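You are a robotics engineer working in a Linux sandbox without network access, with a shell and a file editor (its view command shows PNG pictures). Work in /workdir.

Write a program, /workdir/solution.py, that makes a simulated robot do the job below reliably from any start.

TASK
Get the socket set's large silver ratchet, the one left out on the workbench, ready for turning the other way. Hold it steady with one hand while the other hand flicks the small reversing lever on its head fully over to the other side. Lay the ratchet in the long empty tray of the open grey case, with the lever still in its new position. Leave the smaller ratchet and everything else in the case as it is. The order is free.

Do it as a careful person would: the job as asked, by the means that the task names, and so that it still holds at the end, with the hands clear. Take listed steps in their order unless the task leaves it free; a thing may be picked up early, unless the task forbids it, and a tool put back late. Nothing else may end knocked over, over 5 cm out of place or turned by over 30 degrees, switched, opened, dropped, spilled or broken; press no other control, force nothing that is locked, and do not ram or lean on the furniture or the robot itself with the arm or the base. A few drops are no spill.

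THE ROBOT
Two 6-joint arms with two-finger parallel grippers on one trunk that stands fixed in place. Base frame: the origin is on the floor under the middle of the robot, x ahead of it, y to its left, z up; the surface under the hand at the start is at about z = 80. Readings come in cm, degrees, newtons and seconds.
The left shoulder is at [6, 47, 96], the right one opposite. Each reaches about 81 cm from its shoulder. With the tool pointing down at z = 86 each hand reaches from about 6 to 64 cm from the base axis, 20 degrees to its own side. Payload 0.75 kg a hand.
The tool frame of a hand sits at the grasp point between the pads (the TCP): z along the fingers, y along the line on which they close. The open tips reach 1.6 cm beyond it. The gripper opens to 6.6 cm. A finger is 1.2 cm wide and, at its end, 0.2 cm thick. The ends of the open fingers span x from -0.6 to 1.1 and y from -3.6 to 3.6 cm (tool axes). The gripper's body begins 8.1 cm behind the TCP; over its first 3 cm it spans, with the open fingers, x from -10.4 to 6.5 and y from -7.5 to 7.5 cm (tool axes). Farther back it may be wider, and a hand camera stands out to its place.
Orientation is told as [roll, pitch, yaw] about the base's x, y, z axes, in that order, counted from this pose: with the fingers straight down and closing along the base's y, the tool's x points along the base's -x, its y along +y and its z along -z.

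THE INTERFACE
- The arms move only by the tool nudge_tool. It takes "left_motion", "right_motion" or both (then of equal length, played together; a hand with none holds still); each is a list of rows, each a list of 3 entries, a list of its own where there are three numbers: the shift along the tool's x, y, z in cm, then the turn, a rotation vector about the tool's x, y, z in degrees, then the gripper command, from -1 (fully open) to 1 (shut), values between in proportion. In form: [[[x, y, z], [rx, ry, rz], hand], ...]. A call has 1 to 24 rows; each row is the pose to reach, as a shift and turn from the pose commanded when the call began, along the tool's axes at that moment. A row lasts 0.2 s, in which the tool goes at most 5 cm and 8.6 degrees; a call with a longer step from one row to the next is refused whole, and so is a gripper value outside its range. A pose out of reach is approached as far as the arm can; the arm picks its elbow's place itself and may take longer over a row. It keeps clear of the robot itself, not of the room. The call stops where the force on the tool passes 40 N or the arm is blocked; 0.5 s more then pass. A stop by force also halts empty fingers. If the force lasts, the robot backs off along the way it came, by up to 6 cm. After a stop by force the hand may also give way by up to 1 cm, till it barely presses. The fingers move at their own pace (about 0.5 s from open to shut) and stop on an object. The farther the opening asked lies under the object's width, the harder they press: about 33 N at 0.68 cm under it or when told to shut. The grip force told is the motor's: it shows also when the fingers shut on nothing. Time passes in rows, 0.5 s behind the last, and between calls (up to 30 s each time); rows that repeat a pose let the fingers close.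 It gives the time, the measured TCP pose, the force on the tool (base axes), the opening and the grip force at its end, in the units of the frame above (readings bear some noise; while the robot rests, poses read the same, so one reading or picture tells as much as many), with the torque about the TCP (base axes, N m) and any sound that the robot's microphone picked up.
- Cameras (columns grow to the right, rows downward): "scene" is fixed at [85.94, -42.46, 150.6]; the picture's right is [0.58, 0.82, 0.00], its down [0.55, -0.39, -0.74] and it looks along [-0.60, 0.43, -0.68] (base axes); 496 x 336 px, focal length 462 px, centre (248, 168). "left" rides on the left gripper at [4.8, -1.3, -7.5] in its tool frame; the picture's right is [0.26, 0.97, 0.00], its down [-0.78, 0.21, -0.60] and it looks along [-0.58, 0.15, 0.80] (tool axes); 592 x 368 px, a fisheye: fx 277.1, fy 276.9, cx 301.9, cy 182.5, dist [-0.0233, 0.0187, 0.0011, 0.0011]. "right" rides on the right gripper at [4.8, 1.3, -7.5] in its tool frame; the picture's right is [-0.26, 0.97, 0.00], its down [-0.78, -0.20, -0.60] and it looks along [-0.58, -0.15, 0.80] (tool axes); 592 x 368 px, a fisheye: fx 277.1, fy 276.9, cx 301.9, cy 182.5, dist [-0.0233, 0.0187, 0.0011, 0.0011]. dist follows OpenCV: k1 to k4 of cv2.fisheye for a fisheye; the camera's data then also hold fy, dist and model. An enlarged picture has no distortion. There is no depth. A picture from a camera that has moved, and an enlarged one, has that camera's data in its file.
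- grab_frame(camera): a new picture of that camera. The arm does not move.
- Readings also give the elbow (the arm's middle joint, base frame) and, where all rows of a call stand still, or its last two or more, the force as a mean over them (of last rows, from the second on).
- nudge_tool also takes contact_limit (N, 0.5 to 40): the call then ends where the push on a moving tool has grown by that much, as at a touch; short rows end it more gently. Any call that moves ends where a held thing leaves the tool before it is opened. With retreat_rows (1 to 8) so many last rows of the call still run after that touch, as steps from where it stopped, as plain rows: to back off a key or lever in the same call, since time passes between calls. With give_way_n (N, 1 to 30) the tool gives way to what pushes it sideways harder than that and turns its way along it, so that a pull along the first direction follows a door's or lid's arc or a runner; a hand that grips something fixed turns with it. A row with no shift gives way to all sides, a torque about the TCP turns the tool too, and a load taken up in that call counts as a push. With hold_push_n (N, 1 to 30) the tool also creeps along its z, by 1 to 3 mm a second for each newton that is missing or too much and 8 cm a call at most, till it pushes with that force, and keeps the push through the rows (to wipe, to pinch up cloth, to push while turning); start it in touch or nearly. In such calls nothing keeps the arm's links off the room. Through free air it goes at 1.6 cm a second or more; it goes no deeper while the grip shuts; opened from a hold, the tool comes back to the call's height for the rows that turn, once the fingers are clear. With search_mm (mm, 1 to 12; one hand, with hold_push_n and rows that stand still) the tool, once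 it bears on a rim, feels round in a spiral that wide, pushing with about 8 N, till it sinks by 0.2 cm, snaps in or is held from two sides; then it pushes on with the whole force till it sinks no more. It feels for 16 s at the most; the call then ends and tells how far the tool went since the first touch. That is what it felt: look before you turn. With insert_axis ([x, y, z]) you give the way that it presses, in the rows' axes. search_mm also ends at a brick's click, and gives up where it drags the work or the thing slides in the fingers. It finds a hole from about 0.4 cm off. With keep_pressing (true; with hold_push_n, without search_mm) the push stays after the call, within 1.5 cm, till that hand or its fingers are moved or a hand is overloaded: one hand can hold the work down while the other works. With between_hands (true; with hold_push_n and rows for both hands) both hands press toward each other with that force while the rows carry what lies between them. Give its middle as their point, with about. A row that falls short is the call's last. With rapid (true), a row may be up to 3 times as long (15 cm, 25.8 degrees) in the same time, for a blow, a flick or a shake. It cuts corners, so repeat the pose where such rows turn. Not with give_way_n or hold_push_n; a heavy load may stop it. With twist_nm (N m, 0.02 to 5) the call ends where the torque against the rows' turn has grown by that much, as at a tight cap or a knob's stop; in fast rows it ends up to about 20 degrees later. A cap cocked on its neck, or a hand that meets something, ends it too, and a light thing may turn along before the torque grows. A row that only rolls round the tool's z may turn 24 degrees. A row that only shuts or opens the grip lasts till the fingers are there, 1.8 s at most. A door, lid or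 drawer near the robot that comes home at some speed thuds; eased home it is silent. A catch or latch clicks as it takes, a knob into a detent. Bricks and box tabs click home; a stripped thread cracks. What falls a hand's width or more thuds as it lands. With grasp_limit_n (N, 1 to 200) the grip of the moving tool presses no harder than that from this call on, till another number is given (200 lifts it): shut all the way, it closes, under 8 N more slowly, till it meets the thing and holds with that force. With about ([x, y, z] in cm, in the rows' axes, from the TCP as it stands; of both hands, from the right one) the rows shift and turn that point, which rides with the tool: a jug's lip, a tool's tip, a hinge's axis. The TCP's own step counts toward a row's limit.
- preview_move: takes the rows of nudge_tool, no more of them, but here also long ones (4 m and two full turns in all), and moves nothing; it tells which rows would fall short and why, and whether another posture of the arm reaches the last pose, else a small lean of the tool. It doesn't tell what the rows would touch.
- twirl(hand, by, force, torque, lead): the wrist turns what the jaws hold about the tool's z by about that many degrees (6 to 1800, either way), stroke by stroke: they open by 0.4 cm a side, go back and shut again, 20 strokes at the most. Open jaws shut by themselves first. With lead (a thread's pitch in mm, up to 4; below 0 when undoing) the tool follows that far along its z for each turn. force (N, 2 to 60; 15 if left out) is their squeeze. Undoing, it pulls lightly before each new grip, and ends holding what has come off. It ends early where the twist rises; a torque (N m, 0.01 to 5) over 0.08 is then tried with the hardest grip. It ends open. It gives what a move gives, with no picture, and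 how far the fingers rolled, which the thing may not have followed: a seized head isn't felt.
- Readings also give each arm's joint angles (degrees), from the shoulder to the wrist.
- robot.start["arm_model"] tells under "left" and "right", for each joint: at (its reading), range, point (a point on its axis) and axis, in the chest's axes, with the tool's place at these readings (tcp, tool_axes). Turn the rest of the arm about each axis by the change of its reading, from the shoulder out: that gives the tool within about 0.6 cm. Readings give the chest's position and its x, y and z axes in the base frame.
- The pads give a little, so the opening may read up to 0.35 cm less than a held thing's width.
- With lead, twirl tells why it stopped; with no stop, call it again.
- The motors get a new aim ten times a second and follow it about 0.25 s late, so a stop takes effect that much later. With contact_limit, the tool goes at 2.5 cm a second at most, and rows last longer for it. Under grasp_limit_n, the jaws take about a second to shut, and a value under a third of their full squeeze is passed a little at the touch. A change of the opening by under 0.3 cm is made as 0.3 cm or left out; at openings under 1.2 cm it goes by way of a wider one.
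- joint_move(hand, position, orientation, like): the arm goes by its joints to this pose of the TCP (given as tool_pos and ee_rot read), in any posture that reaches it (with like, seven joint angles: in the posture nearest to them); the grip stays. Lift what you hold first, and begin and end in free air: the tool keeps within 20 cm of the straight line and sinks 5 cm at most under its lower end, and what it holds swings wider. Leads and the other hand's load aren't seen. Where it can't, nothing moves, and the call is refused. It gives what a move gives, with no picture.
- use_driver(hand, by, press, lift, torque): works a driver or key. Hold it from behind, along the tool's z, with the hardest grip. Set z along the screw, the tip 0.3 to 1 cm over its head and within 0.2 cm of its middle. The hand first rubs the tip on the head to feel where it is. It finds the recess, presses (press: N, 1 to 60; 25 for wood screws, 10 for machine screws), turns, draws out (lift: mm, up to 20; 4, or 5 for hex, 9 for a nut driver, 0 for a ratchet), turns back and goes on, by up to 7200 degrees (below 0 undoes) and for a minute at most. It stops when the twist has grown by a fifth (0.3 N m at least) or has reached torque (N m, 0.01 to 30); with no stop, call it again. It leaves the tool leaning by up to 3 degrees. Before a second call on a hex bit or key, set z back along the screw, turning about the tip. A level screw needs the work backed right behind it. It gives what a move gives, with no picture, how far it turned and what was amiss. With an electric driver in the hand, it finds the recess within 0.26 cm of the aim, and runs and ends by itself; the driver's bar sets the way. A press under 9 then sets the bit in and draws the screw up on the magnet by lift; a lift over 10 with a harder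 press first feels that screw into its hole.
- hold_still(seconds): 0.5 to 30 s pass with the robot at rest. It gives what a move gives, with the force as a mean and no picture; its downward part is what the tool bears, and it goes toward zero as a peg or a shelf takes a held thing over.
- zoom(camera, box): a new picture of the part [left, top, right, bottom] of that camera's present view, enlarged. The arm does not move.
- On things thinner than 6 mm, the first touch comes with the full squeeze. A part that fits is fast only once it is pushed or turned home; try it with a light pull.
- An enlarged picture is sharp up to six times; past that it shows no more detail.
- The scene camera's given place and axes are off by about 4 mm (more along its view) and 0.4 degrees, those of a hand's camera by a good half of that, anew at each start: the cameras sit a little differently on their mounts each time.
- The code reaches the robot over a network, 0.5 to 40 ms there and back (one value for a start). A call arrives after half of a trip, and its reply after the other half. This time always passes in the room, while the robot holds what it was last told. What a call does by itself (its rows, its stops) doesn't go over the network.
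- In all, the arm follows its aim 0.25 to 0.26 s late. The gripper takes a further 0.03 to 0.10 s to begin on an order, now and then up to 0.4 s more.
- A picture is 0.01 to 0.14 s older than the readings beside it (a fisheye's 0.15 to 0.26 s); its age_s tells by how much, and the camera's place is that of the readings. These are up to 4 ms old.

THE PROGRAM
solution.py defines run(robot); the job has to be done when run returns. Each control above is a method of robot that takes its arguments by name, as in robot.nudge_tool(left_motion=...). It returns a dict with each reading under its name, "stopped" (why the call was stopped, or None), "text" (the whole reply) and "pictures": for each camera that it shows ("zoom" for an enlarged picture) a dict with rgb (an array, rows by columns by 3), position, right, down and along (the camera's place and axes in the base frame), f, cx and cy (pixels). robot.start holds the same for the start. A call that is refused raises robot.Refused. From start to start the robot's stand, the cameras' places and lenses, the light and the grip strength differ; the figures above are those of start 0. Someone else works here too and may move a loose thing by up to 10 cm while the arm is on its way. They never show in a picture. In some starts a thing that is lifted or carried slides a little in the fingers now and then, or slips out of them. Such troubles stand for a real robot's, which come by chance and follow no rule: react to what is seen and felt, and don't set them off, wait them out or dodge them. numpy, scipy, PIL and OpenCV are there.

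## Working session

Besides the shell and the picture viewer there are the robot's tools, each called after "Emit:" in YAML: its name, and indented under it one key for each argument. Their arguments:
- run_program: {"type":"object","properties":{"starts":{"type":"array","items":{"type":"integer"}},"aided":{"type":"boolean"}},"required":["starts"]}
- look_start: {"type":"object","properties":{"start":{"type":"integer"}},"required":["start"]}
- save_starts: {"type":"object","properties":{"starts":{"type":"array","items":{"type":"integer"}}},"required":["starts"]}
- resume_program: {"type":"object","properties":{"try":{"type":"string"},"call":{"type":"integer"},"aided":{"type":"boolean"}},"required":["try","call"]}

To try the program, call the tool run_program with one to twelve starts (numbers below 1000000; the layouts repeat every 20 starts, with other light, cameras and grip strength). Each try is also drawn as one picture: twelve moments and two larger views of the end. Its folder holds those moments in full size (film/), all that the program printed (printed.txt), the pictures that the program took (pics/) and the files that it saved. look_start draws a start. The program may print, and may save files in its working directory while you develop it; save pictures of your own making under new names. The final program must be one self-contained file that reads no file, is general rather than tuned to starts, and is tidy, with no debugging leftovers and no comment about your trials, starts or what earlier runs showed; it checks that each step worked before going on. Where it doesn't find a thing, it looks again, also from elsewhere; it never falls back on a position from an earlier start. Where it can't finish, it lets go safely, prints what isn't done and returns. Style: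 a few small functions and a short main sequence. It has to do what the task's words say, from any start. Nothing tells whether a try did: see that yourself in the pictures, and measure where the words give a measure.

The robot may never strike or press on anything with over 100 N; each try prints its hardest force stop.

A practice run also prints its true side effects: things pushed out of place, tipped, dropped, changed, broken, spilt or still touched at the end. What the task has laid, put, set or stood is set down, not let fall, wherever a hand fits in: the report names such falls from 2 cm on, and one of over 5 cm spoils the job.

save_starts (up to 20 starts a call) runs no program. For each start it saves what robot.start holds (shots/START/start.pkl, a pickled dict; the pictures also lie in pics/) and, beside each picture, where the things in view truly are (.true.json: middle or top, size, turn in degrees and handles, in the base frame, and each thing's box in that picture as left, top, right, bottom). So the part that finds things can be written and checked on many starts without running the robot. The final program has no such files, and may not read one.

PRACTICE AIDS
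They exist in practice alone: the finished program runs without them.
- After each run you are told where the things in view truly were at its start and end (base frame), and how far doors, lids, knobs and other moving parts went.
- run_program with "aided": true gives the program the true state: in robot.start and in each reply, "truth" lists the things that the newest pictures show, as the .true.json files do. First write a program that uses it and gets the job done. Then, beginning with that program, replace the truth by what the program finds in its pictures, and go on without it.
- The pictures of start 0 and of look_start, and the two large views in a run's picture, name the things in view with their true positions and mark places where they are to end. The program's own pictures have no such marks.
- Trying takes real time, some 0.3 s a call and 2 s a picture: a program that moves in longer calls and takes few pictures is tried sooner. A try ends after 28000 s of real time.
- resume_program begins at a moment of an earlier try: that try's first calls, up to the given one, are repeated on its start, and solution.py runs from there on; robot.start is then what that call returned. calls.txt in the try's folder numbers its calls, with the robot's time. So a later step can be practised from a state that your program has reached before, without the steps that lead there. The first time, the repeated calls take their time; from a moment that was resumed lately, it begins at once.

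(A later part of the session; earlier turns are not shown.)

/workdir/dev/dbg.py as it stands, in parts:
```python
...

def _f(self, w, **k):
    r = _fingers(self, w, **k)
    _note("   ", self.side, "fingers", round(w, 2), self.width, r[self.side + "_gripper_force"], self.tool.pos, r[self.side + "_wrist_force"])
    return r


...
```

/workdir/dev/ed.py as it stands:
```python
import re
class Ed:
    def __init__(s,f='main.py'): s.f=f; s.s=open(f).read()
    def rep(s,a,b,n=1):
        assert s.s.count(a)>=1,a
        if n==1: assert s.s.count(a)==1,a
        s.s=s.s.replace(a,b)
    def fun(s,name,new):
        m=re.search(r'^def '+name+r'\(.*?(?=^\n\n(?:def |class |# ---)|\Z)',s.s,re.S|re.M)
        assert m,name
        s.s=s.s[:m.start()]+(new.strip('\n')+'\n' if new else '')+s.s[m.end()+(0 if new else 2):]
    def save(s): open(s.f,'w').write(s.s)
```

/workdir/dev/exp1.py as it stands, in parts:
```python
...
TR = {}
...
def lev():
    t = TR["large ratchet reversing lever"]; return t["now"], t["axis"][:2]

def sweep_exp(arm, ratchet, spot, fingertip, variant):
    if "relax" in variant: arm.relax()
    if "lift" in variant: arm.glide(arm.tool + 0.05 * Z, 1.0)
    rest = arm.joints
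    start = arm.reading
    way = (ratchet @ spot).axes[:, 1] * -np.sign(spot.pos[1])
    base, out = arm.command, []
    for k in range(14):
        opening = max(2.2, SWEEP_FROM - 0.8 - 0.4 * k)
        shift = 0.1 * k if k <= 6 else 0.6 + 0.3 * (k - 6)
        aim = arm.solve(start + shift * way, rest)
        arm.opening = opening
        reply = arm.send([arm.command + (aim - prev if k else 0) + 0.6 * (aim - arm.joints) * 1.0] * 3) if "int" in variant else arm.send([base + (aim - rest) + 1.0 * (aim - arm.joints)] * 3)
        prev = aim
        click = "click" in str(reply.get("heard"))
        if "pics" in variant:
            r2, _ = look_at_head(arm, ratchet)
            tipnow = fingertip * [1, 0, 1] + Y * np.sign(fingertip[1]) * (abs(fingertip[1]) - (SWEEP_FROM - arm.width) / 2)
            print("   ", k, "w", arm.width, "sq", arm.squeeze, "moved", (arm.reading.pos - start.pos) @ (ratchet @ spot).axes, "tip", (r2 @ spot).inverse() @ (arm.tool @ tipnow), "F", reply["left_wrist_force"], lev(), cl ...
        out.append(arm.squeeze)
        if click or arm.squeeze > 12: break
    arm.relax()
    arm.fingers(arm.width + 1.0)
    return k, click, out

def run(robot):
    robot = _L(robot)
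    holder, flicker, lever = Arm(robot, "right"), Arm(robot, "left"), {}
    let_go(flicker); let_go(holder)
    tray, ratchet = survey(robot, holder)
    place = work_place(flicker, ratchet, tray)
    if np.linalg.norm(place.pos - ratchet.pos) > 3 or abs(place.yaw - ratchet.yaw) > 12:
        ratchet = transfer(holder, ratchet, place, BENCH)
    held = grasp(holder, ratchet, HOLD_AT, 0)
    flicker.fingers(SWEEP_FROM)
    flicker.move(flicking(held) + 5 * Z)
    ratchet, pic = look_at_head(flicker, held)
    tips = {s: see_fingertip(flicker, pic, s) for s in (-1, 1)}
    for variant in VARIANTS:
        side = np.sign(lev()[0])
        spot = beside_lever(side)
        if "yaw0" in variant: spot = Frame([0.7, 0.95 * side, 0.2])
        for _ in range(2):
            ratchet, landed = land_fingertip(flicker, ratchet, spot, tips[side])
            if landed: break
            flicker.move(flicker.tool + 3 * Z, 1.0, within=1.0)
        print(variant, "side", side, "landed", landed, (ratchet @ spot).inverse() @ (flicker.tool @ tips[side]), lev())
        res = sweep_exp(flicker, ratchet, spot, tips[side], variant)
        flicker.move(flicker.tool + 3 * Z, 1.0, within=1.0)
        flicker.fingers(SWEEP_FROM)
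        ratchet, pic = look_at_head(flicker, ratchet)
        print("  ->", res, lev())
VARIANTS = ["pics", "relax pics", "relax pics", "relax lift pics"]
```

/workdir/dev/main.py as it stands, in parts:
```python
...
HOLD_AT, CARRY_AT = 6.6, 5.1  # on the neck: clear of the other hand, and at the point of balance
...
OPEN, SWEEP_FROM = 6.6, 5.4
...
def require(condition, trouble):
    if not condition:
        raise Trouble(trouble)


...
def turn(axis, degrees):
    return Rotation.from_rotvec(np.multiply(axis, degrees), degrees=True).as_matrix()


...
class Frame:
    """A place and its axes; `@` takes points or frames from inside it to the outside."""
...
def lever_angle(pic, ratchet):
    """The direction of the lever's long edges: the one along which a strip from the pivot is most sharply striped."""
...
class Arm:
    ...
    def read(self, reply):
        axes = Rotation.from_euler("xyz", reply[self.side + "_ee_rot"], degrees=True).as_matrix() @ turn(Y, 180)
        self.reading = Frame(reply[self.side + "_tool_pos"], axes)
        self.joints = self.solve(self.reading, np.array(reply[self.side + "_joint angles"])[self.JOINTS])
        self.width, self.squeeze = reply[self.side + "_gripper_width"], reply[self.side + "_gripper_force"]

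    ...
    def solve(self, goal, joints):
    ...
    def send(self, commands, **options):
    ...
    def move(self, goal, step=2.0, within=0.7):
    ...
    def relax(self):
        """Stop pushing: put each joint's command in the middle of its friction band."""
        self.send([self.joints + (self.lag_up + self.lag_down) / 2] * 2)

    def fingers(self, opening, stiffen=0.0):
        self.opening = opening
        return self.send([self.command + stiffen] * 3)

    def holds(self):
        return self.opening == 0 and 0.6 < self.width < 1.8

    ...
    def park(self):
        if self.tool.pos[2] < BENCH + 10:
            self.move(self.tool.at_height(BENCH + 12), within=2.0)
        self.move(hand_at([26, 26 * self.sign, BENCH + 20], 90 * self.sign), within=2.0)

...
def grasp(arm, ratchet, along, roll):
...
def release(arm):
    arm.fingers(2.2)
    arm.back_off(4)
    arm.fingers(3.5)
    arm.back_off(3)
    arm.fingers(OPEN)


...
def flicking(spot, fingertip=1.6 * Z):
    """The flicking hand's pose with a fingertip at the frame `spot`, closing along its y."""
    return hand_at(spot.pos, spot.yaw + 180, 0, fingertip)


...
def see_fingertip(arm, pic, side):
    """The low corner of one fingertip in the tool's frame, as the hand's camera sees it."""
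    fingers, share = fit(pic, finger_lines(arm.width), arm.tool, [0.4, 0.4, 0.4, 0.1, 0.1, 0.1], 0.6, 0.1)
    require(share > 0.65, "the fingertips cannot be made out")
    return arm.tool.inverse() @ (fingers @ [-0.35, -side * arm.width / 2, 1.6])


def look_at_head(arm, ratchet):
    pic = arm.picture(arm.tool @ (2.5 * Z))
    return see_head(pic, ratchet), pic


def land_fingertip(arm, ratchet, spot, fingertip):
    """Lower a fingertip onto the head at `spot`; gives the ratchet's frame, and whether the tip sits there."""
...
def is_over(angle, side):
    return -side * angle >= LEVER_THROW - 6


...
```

View /workdir/pics/m.png

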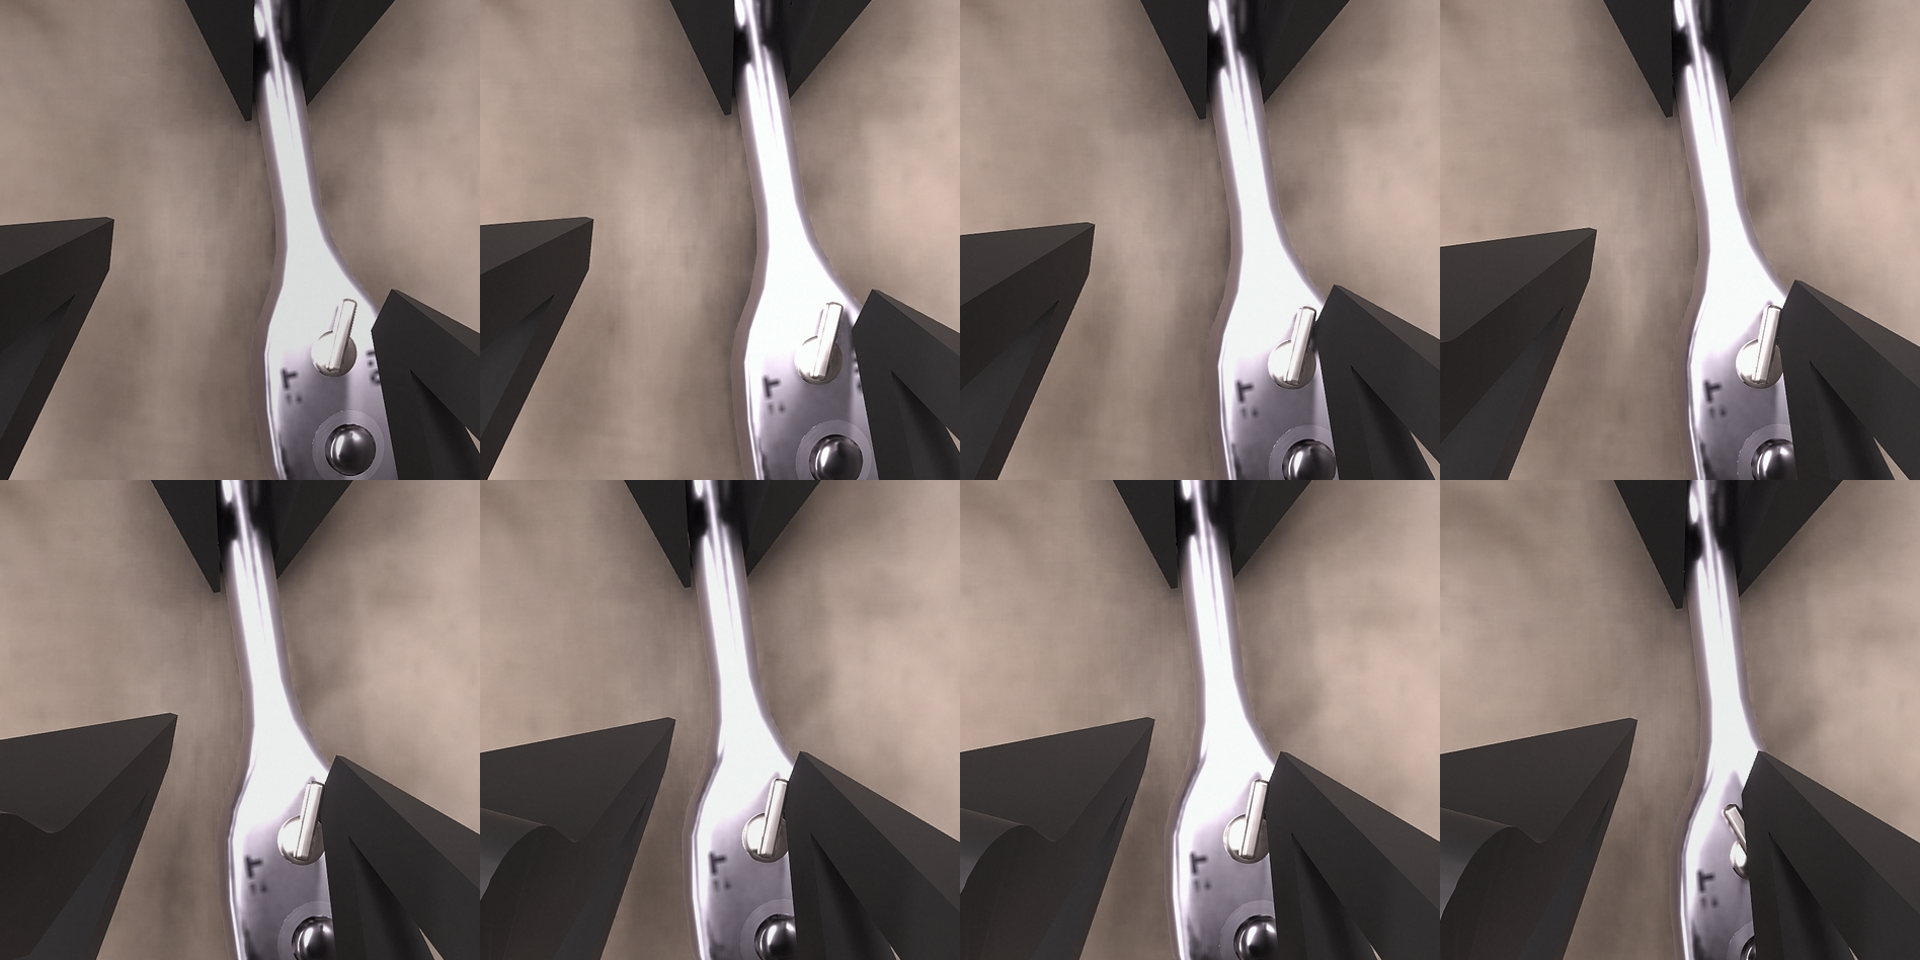

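```bash
cd /workdir/dev; python3 - <<'E'
s=open('exp1.py').read()
s=s.replace('''            r2, _ = look_at_head(arm, ratchet)
''','''            try: r2, _ = look_at_head(arm, ratchet)
            except Trouble: r2 = ratchet
''')
s=s.replace('''        if "yaw0" in variant: spot = Frame([0.7, 0.95 * side, 0.2])
''','''        if "yaw0" in variant: spot = Frame([0.7, 0.95 * side, 0.2])
        if "yaw10" in variant: spot = Frame([0.68, 0.92 * side, 0.2], turn(Z, 10 * side))
''')
s=s.replace('''        ratchet, pic = look_at_head(flicker, ratchet)
        print("  ->", res, lev())''','''        ratchet, pic = look_at_head(flicker, ratchet)
        print("  ->", res, lev(), TR["large ratchet reversing lever"]["pivot"])''')
s=s.replace('VARIANTS = ["pics", "relax pics", "relax pics", "relax lift pics"]','VARIANTS = ["yaw10 relax pics", "yaw10 relax", "yaw10", "yaw10", "yaw0 relax", "yaw0 relax", "yaw10 relax lift", "yaw10 relax lift"]')
open('exp1.py','w').write(s)
E
cat main.py exp1.py > ../solution.py
```

```text
(no output)
```

Emit:
run_program:
  starts: [13,14]
  aided: true

```text
start 13: the program crashed; ended at 234 s after 227 calls; force stops 0; side effects: big ratchet is still touched; picture: runs/016_start13/film.png
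truly, at the start (base frame, cm): large ratchet middle [34.5, -9.4, 81.3], turned -80.0 degrees; large ratchet reversing lever middle [33.3, -3.5, 82.5], turned to -24.0 degrees (shut -24.0, open 24.0); case parts tray top [56.9, -5.0, 80.8], turned -90.0 degrees; large ratchet release button middle [33.0, -1.1, 82.6], slid to -0.0 (shut 0.0, open 0.2); quarter drive socket middle [51.4, 17.0, 82.6], turned 98.0 degrees; quarter drive socket middle [52.8, 17.0, 82.6], turned -9.0 degrees; quarter drive socket middle [54.2, 17.0, 82.6], turned 36.0 degrees; quarter drive socket middle [51.4, -26.8, 82.6], turned -21.0 degrees; quarter drive socket middle [55.7, 17.0, 82.6], turned -105.0 degrees; quarter drive socket middle [52.9, -26.8, 82.6], turned -173.0 degrees; quarter drive socket middle [57.3, 17.0, 82.6], turned 90.0 degrees; quarter drive socket middle [54.4, -26.8, 82.6], turned 159.0 degrees; flange nut middle [56.0, 23.2, 82.3], turned -90.0 degrees; wide stud washer middle [56.0, 23.2, 81.9], turned -90.0 degrees; quarter drive socket middle [55.9, -26.8, 82.6], turned -12.0 degrees; quarter drive socket middle [59.1, 17.0, 82.6], turned 88.0 degrees
truly, at the end (base frame, cm): large ratchet middle [34.5, -9.5, 81.3], turned -80.0 degrees; large ratchet reversing lever middle [33.3, -3.6, 82.5], turned to -24.0 degrees (shut -24.0, open 24.0); case parts tray top [56.9, -5.0, 80.8], turned -90.0 degrees; large ratchet release button middle [33.0, -1.2, 82.6], slid to -0.0 (shut 0.0, open 0.2); quarter drive socket middle [51.4, 17.0, 82.6], turned 98.0 degrees; quarter drive socket middle [52.8, 17.0, 82.6], turned -9.0 degrees; quarter drive socket middle [54.2, 17.0, 82.6], turned 36.0 degrees; quarter drive socket middle [55.9, -26.8, 82.6], turned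 -12.0 degrees; quarter drive socket middle [55.7, 17.0, 82.6], turned -105.0 degrees; socket set case middle [62.7, -5.0, 81.9], turned -90.0 degrees; quarter drive socket middle [57.5, -26.8, 82.6], turned 81.0 degrees; quarter drive socket middle [57.3, 17.0, 82.6], turned 90.0 degrees; quarter drive socket middle [59.2, -26.8, 82.6], turned 153.0 degrees; small ratchet middle [65.2, 5.2, 83.0], turned -90.0 degrees; quarter drive socket middle [59.1, 17.0, 82.6], turned 88.0 degrees; quarter drive socket middle [61.0, -26.8, 82.6], turned 87.0 degrees
truly, parts that move: large ratchet reversing lever turns from -24 (shut) to 24 (open) degrees: -24 at the start, -24 to 24 on the way, -24 at the end; large ratchet release button slides from 0 (shut) to 2 (open) mm: -0 at the start, -0 to -0 on the way, -0 at the end
10 relax pics side -1.0 landed True [0.06 0.21 0.02] (-24.0, [-0.02, -0.06])
    0 w 4.61 sq 0.6 moved [ 0.12 -0.13  0.06] tip [ 0.11  0.44 -0.04] F [-3.9, 2.3, 2.4] (-23.1, [-0.02, -0.06]) False
    1 w 4.26 sq 1.3 moved [ 0.12 -0.2   0.04] tip [ 0.11  0.49 -0.04] F [-13.0, 13.0, 2.5] (-22.4, [-0.02, -0.06]) False
    2 w 3.8 sq 1.7 moved [ 0.21 -0.19  0.11] tip [0.13 0.52 0.02] F [-7.6, 5.0, 4.1] (-19.0, [-0.02, -0.06]) False
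    3 w 3.45 sq 2.0 moved [ 0.16 -0.18  0.09] tip [ 0.05  0.6  -0.02] F [-15.3, 14.0, 1.6] (-14.7, [-0.02, -0.06]) False
    4 w 2.99 sq 1.4 moved [0.22 0.13 0.21] tip [0.13 1.1  0.1 ] F [-15.2, 14.2, 1.6] (24.0, [-0.01, -0.06]) True
  -> (4, True, [0.6, 1.3, 1.7, 2.0, 1.4]) (24.0, [-0.02, -0.06]) [33.5, -3.4, 82.4]
yaw10 relax side 1.0 landed True [ 0.14  0.11 -0.07] (24.0, [-0.02, -0.06])
  -> (5, True, [0.1, 0.5, 1.0, 1.4, 2.1, 1.3]) (-24.0, [-0.02, -0.06]) [33.1, -3.3, 82.4]
yaw10 side -1.0 landed True [0.05 0.25 0.01] (-24.0, [-0.02, -0.06])
  -> (7, True, [1.4, 1.0, 2.6, 2.0, 1.7, 3.7, 3.3, 3.0]) (24.0, [-0.01, -0.06]) [33.6, -3.4, 82.4]
yaw10 side 1.0 landed True [ 0.19  0.07 -0.01] (24.0, [-0.01, -0.06])
  -> (5, True, [0.6, 1.1, 1.8, 3.0, 2.2, 2.7]) (-24.0, [0.0, -0.06]) [33.2, -3.3, 82.4]
yaw0 relax side -1.0 landed True [ 0.02  0.06 -0.08] (-24.0, [0.0, -0.06])
  -> (6, True, [0.1, 0.8, 1.7, 2.1, 1.9, 2.2, 0.0]) (24.0, [0.0, -0.06]) [33.5, -3.4, 82.4]
yaw0 relax side 1.0 landed True [ 0.14 -0.03  0.06] (24.0, [0.0, -0.06])
  -> (5, True, [0.1, 0.3, 1.5, 1.5, 2.4, 2.3]) (-24.0, [0.0, -0.06]) [33.0, -3.2, 82.4]
yaw10 relax lift side -1.0 landed True [ 0.19 -0.11 -0.05] (-24.0, [0.0, -0.06])
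Traceback (most recent call last):
  File "solution.py", line 719, in run
    ratchet, pic = look_at_head(flicker, ratchet)
                   ~~~~~~~~~~~~^^^^^^^^^^^^^^^^^^
  File "solution.py", line 554, in look_at_head
    return see_head(pic, ratchet), pic
           ~~~~~~~~^^^^^^^^^^^^^^
  File "solution.py", line 541, in see_head
    require(score > 0.3 and share > 0.85, "the ratchet's head cannot be made out")
    ~~~~~~~^^^^^^^^^^^^^^^^^^^^^^^^^^^^^^^^^^^^^^^^^^^^^^^^^^^^^^^^^^^^^^^^^^^^^^^
  File "solution.py", line 42, in require
    raise Trouble(trouble)
<run_path>.Trouble: the ratchet's head cannot be made out

start 14: the program ran to its end; ended at 283 s after 266 calls; force stops 0; side effects: big ratchet is still touched; picture: runs/016_start14/film.png
truly, at the start (base frame, cm): large ratchet middle [39.5, -9.4, 81.3], turned -80.0 degrees; large ratchet reversing lever middle [38.3, -3.5, 82.5], turned to -24.0 degrees (shut -24.0, open 24.0); case parts tray top [61.9, -5.0, 80.8], turned -90.0 degrees; large ratchet release button middle [38.0, -1.2, 82.6], slid to -0.0 (shut 0.0, open 0.2); quarter drive socket middle [56.4, 17.0, 82.6], turned 98.0 degrees; quarter drive socket middle [57.8, 17.0, 82.6], turned -9.0 degrees; quarter drive socket middle [59.2, 17.0, 82.6], turned 36.0 degrees; quarter drive socket middle [56.4, -26.8, 82.6], turned -21.0 degrees; quarter drive socket middle [60.7, 17.0, 82.6], turned -105.0 degrees; quarter drive socket middle [57.9, -26.8, 82.6], turned -173.0 degrees; quarter drive socket middle [62.4, 17.0, 82.6], turned 90.0 degrees; quarter drive socket middle [59.4, -26.8, 82.6], turned 159.0 degrees; flange nut middle [61.0, 23.2, 82.3], turned -90.0 degrees; quarter drive socket middle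 [60.9, -26.8, 82.6], turned -12.0 degrees; quarter drive socket middle [64.1, 17.0, 82.6], turned 88.0 degrees; quarter drive socket middle [62.5, -26.8, 82.6], turned 81.0 degrees
truly, at the end (base frame, cm): large ratchet middle [39.6, -9.5, 81.5], turned -81.0 degrees; large ratchet reversing lever middle [38.5, -3.5, 82.5], turned to -23.8 degrees (shut -24.0, open 24.0); case parts tray top [61.9, -5.0, 80.8], turned -90.0 degrees; large ratchet release button middle [38.2, -1.2, 82.6], slid to -0.0 (shut 0.0, open 0.2); quarter drive socket middle [56.4, 17.0, 82.6], turned 98.0 degrees; quarter drive socket middle [57.8, 17.0, 82.6], turned -9.0 degrees; quarter drive socket middle [59.2, 17.0, 82.6], turned 36.0 degrees; quarter drive socket middle [60.9, -26.8, 82.6], turned -12.0 degrees; quarter drive socket middle [60.7, 17.0, 82.6], turned -105.0 degrees; socket set case middle [67.7, -5.0, 81.9], turned -90.0 degrees; quarter drive socket middle [62.5, -26.8, 82.6], turned 81.0 degrees; quarter drive socket middle [62.4, 17.0, 82.6], turned 90.0 degrees; small ratchet middle [70.2, 5.2, 83.0], turned -90.0 degrees; quarter drive socket middle [64.1, 17.0, 82.6], turned 88.0 degrees; quarter drive socket middle [64.2, -26.8, 82.6], turned 153.0 degrees; quarter drive socket middle [66.0, 17.0, 82.6], turned 89.0 degrees
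truly, parts that move: large ratchet reversing lever turns from -24 (shut) to 24 (open) degrees: -24 at the start, -24 to 24 on the way, -23.8 at the end; large ratchet release button slides from 0 (shut) to 2 (open) mm: -0 at the start, -0 to -0 on the way, -0 at the end
yaw10 relax pics side -1.0 landed True [ 0.13 -0.02  0.02] (-24.0, [0.0, -0.05])
    0 w 4.59 sq 0.0 moved [ 0.02 -0.    0.05] tip [0.17 0.31 0.07] F [-6.5, 6.7, 1.7] (-24.0, [0.0, -0.05]) False
    1 w 4.23 sq 0.4 moved [ 0.03 -0.    0.02] tip [ 0.16  0.42 -0.02] F [-4.8, 5.9, 3.2] (-22.5, [0.01, -0.05]) False
    2 w 3.84 sq 0.9 moved [ 0.11 -0.07  0.15] tip [0.24 0.44 0.14] F [-15.7, 14.2, 2.2] (-22.4, [0.01, -0.05]) False
    3 w 3.48 sq 1.5 moved [0.13 0.04 0.19] tip [0.17 0.56 0.12] F [-14.8, 14.3, 2.2] (-19.4, [0.01, -0.05]) False
    4 w 3.03 sq 1.5 moved [0.14 0.04 0.04] tip [0.15 0.69 0.  ] F [-14.9, 14.5, 2.6] (-12.1, [0.01, -0.05]) False
    5 w 2.67 sq 0.9 moved [0.2  0.39 0.32] tip [0.27 1.29 0.31] F [-15.5, 14.2, 2.5] (24.0, [0.01, -0.05]) True
  -> (5, True, [0.0, 0.4, 0.9, 1.5, 1.5, 0.9]) (24.0, [0.01, -0.05]) [38.7, -3.3, 82.4]
yaw10 relax side 1.0 landed True [ 0.01  0.03 -0.04] (24.0, [0.01, -0.05])
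  -> (5, True, [0.1, 0.8, 0.9, 1.6, 1.8, 1.7]) (-24.0, [0.0, -0.05]) [38.4, -3.2, 82.4]
yaw10 side -1.0 landed True [ 0.11 -0.04 -0.03] (-24.0, [0.0, -0.04])
  -> (7, True, [0.6, 1.0, 1.6, 1.4, 2.4, 2.8, 2.4, 3.1]) (24.0, [0.0, -0.04]) [38.7, -3.3, 82.4]
yaw10 side 1.0 landed True [ 0.05 -0.12 -0.  ] (24.0, [0.0, -0.04])
  -> (6, True, [0.2, 0.9, 2.0, 2.5, 2.2, 2.8, 2.6]) (-24.0, [0.0, -0.05]) [38.3, -3.2, 82.4]
yaw0 relax side -1.0 landed True [-0.09  0.1  -0.04] (-24.0, [-0.01, -0.05])
  -> (13, False, [0.0, 0.3, 1.2, 1.4, 2.0, 0.1, 0.1, 0.1, 0.1, 0.1, 0.1, 0.2, 0.1, 0.0]) (-23.9, [0.0, -0.04]) [38.6, -3.3, 82.4]
yaw0 relax side -1.0 landed True [ 0.17 -0.06 -0.12] (-24.0, [0.0, -0.04])
  -> (5, True, [0.0, 0.8, 1.3, 1.4, 2.3, 0.1]) (24.0, [0.0, -0.04]) [38.7, -3.3, 82.4]
yaw10 relax lift side 1.0 landed True [-0.03  0.26 -0.09] (24.0, [0.0, -0.04])
  -> (5, True, [0.0, 0.0, 0.2, 0.9, 2.2, 1.1]) (-24.0, [0.0, -0.04]) [38.3, -3.2, 82.4]
yaw10 relax lift side -1.0 landed True [ 0.08 -0.24 -0.1 ] (-24.0, [0.0, -0.04])
  -> (13, False, [0.1, 0.1, 0.0, 0.1, 0.0, 0.1, 0.0, 0.1, 0.0, 0.0, 0.0, 0.1, 0.0, 0.1]) (-23.8, [0.0, -0.04]) [38.6, -3.3, 82.4]
```

```bash
cd /workdir; python3 - <<'E'
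import glob
from PIL import Image
fs=sorted(glob.glob('runs/016_start13/pics/*zoom*.png'))
print(len(fs), Image.open(fs[-1]).size)
sel=[fs[i] for i in (-11,-7,-6,-3,-2,-1)]
W=480
m=Image.new('RGB',(W*3,W*2))
for i,f in enumerate(sel):
    im=Image.open(f); w=im.size[0]
    m.paste(im.resize((W,W)),(i%3*W,i//3*W))
m.save('pics/m.png')
E
```

```text
41 (592, 592)
```

View /workdir/pics/m.png

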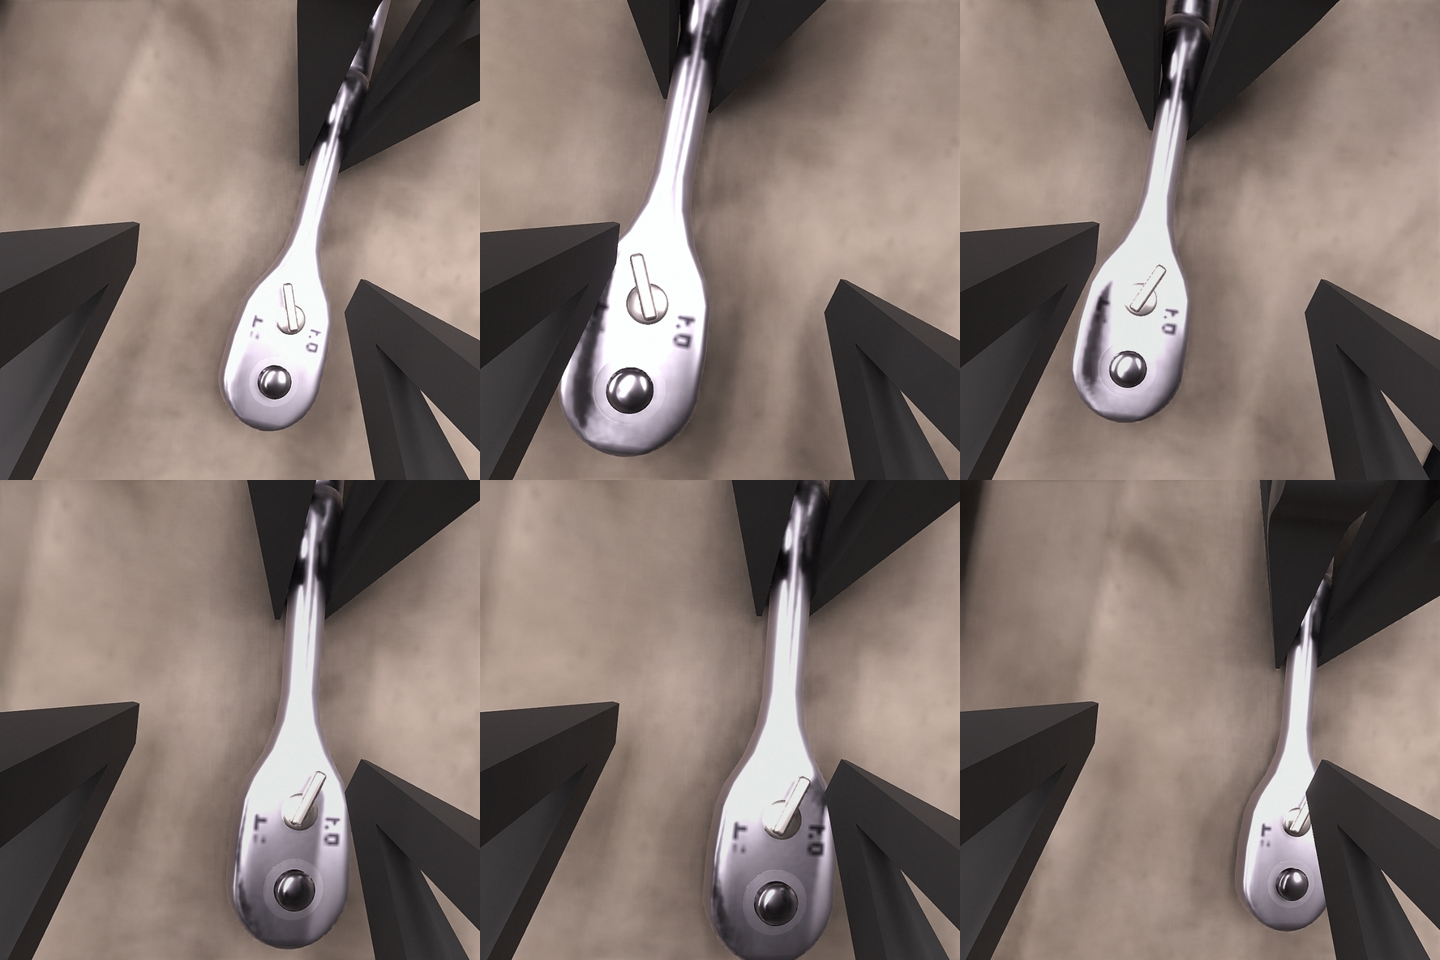

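```bash
cd /workdir/dev; cp main.py main_v4.py; python3 - <<'E'
from ed import Ed
e=Ed()
e.rep('''    def fingers(self, opening, stiffen=0.0):
        self.opening = opening
        return self.send([self.command + stiffen] * 3)
''','''    def fingers(self, opening, command=None):
        self.opening = opening
        return self.send([self.command if command is None else command] * 3)
''')
e.fun('beside_lever','''
def beside_lever(side):
    """Where on the head a fingertip lands, turned so that it will meet the outer end of a lever at this side."""
    return Frame([0.68, 0.92 * side, 0.2], turn(Z, 10 * side))
''')
e.fun('sweep','''
def sweep(arm, way):
    """Draw the fingertip along `way` until the lever clicks: by closing the gripper, then by moving the hand."""
    start, joints, command = arm.reading, arm.joints, arm.command
    for stroke in np.arange(0.4, 3.8, 0.3):
        opening = max(SWEEP_TO, SWEEP_FROM - 1.4 * stroke)
        aim = arm.solve(start + (stroke - (SWEEP_FROM - opening) / 2) * way, joints)
        reply = arm.fingers(opening, command + (aim - joints) + (aim - arm.joints))
        if "click" in str(reply.get("heard")) or reply["stopped"] or arm.squeeze > 10:
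            break
    arm.relax()
    arm.fingers(arm.width + 1.0)
''')
e.rep("OPEN, SWEEP_FROM = 6.6, 5.4","OPEN, SWEEP_FROM, SWEEP_TO = 6.6, 5.4, 2.2")
e.fun('reverse_lever','''
def look_at_lever(arm, ratchet):
    """The ratchet's frame, the lever's angle and the picture, from above the head."""
    arm.fingers(SWEEP_FROM)
    arm.move(flicking(ratchet) + 5 * Z)
    ratchet, pic = look_at_head(arm, ratchet)
    return ratchet, lever_angle(pic, ratchet), pic


def reverse_lever(holder, flicker, ratchet, lever):
    held = grasp(holder, ratchet, HOLD_AT, 0)
    ratchet, angle, pic = look_at_lever(flicker, held)
    side = lever.setdefault("found at", np.sign(angle))
    spot, fingertip, sweeps = beside_lever(side), see_fingertip(flicker, pic, side), 0
    while not is_over(angle, side):
        sweeps += 1
        require(sweeps <= 5, "the lever did not go over")
        require(holder.holds(), "the ratchet is not in the hand")
        ratchet, landed = land_fingertip(flicker, ratchet, spot, fingertip)
        if landed:
            sweep(flicker, (ratchet @ spot).axes @ (-side * Y))
        flicker.move(flicker.tool + 3 * Z, 1.0, within=1.0)
        ratchet, angle, _ = look_at_lever(flicker, ratchet)
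    lever["over"] = True
    flicker.park()
    release(holder)
    return held
''')
e.save()
E
sed -i 's/def _f(self, w, \*\*k):/def _f(self, w, *a, **k):/; s/r = _fingers(self, w, \*\*k)/r = _fingers(self, w, *a, **k)/' dbg.py
cat main.py dbg.py > ../solution.py
```

```text
(no output)
```

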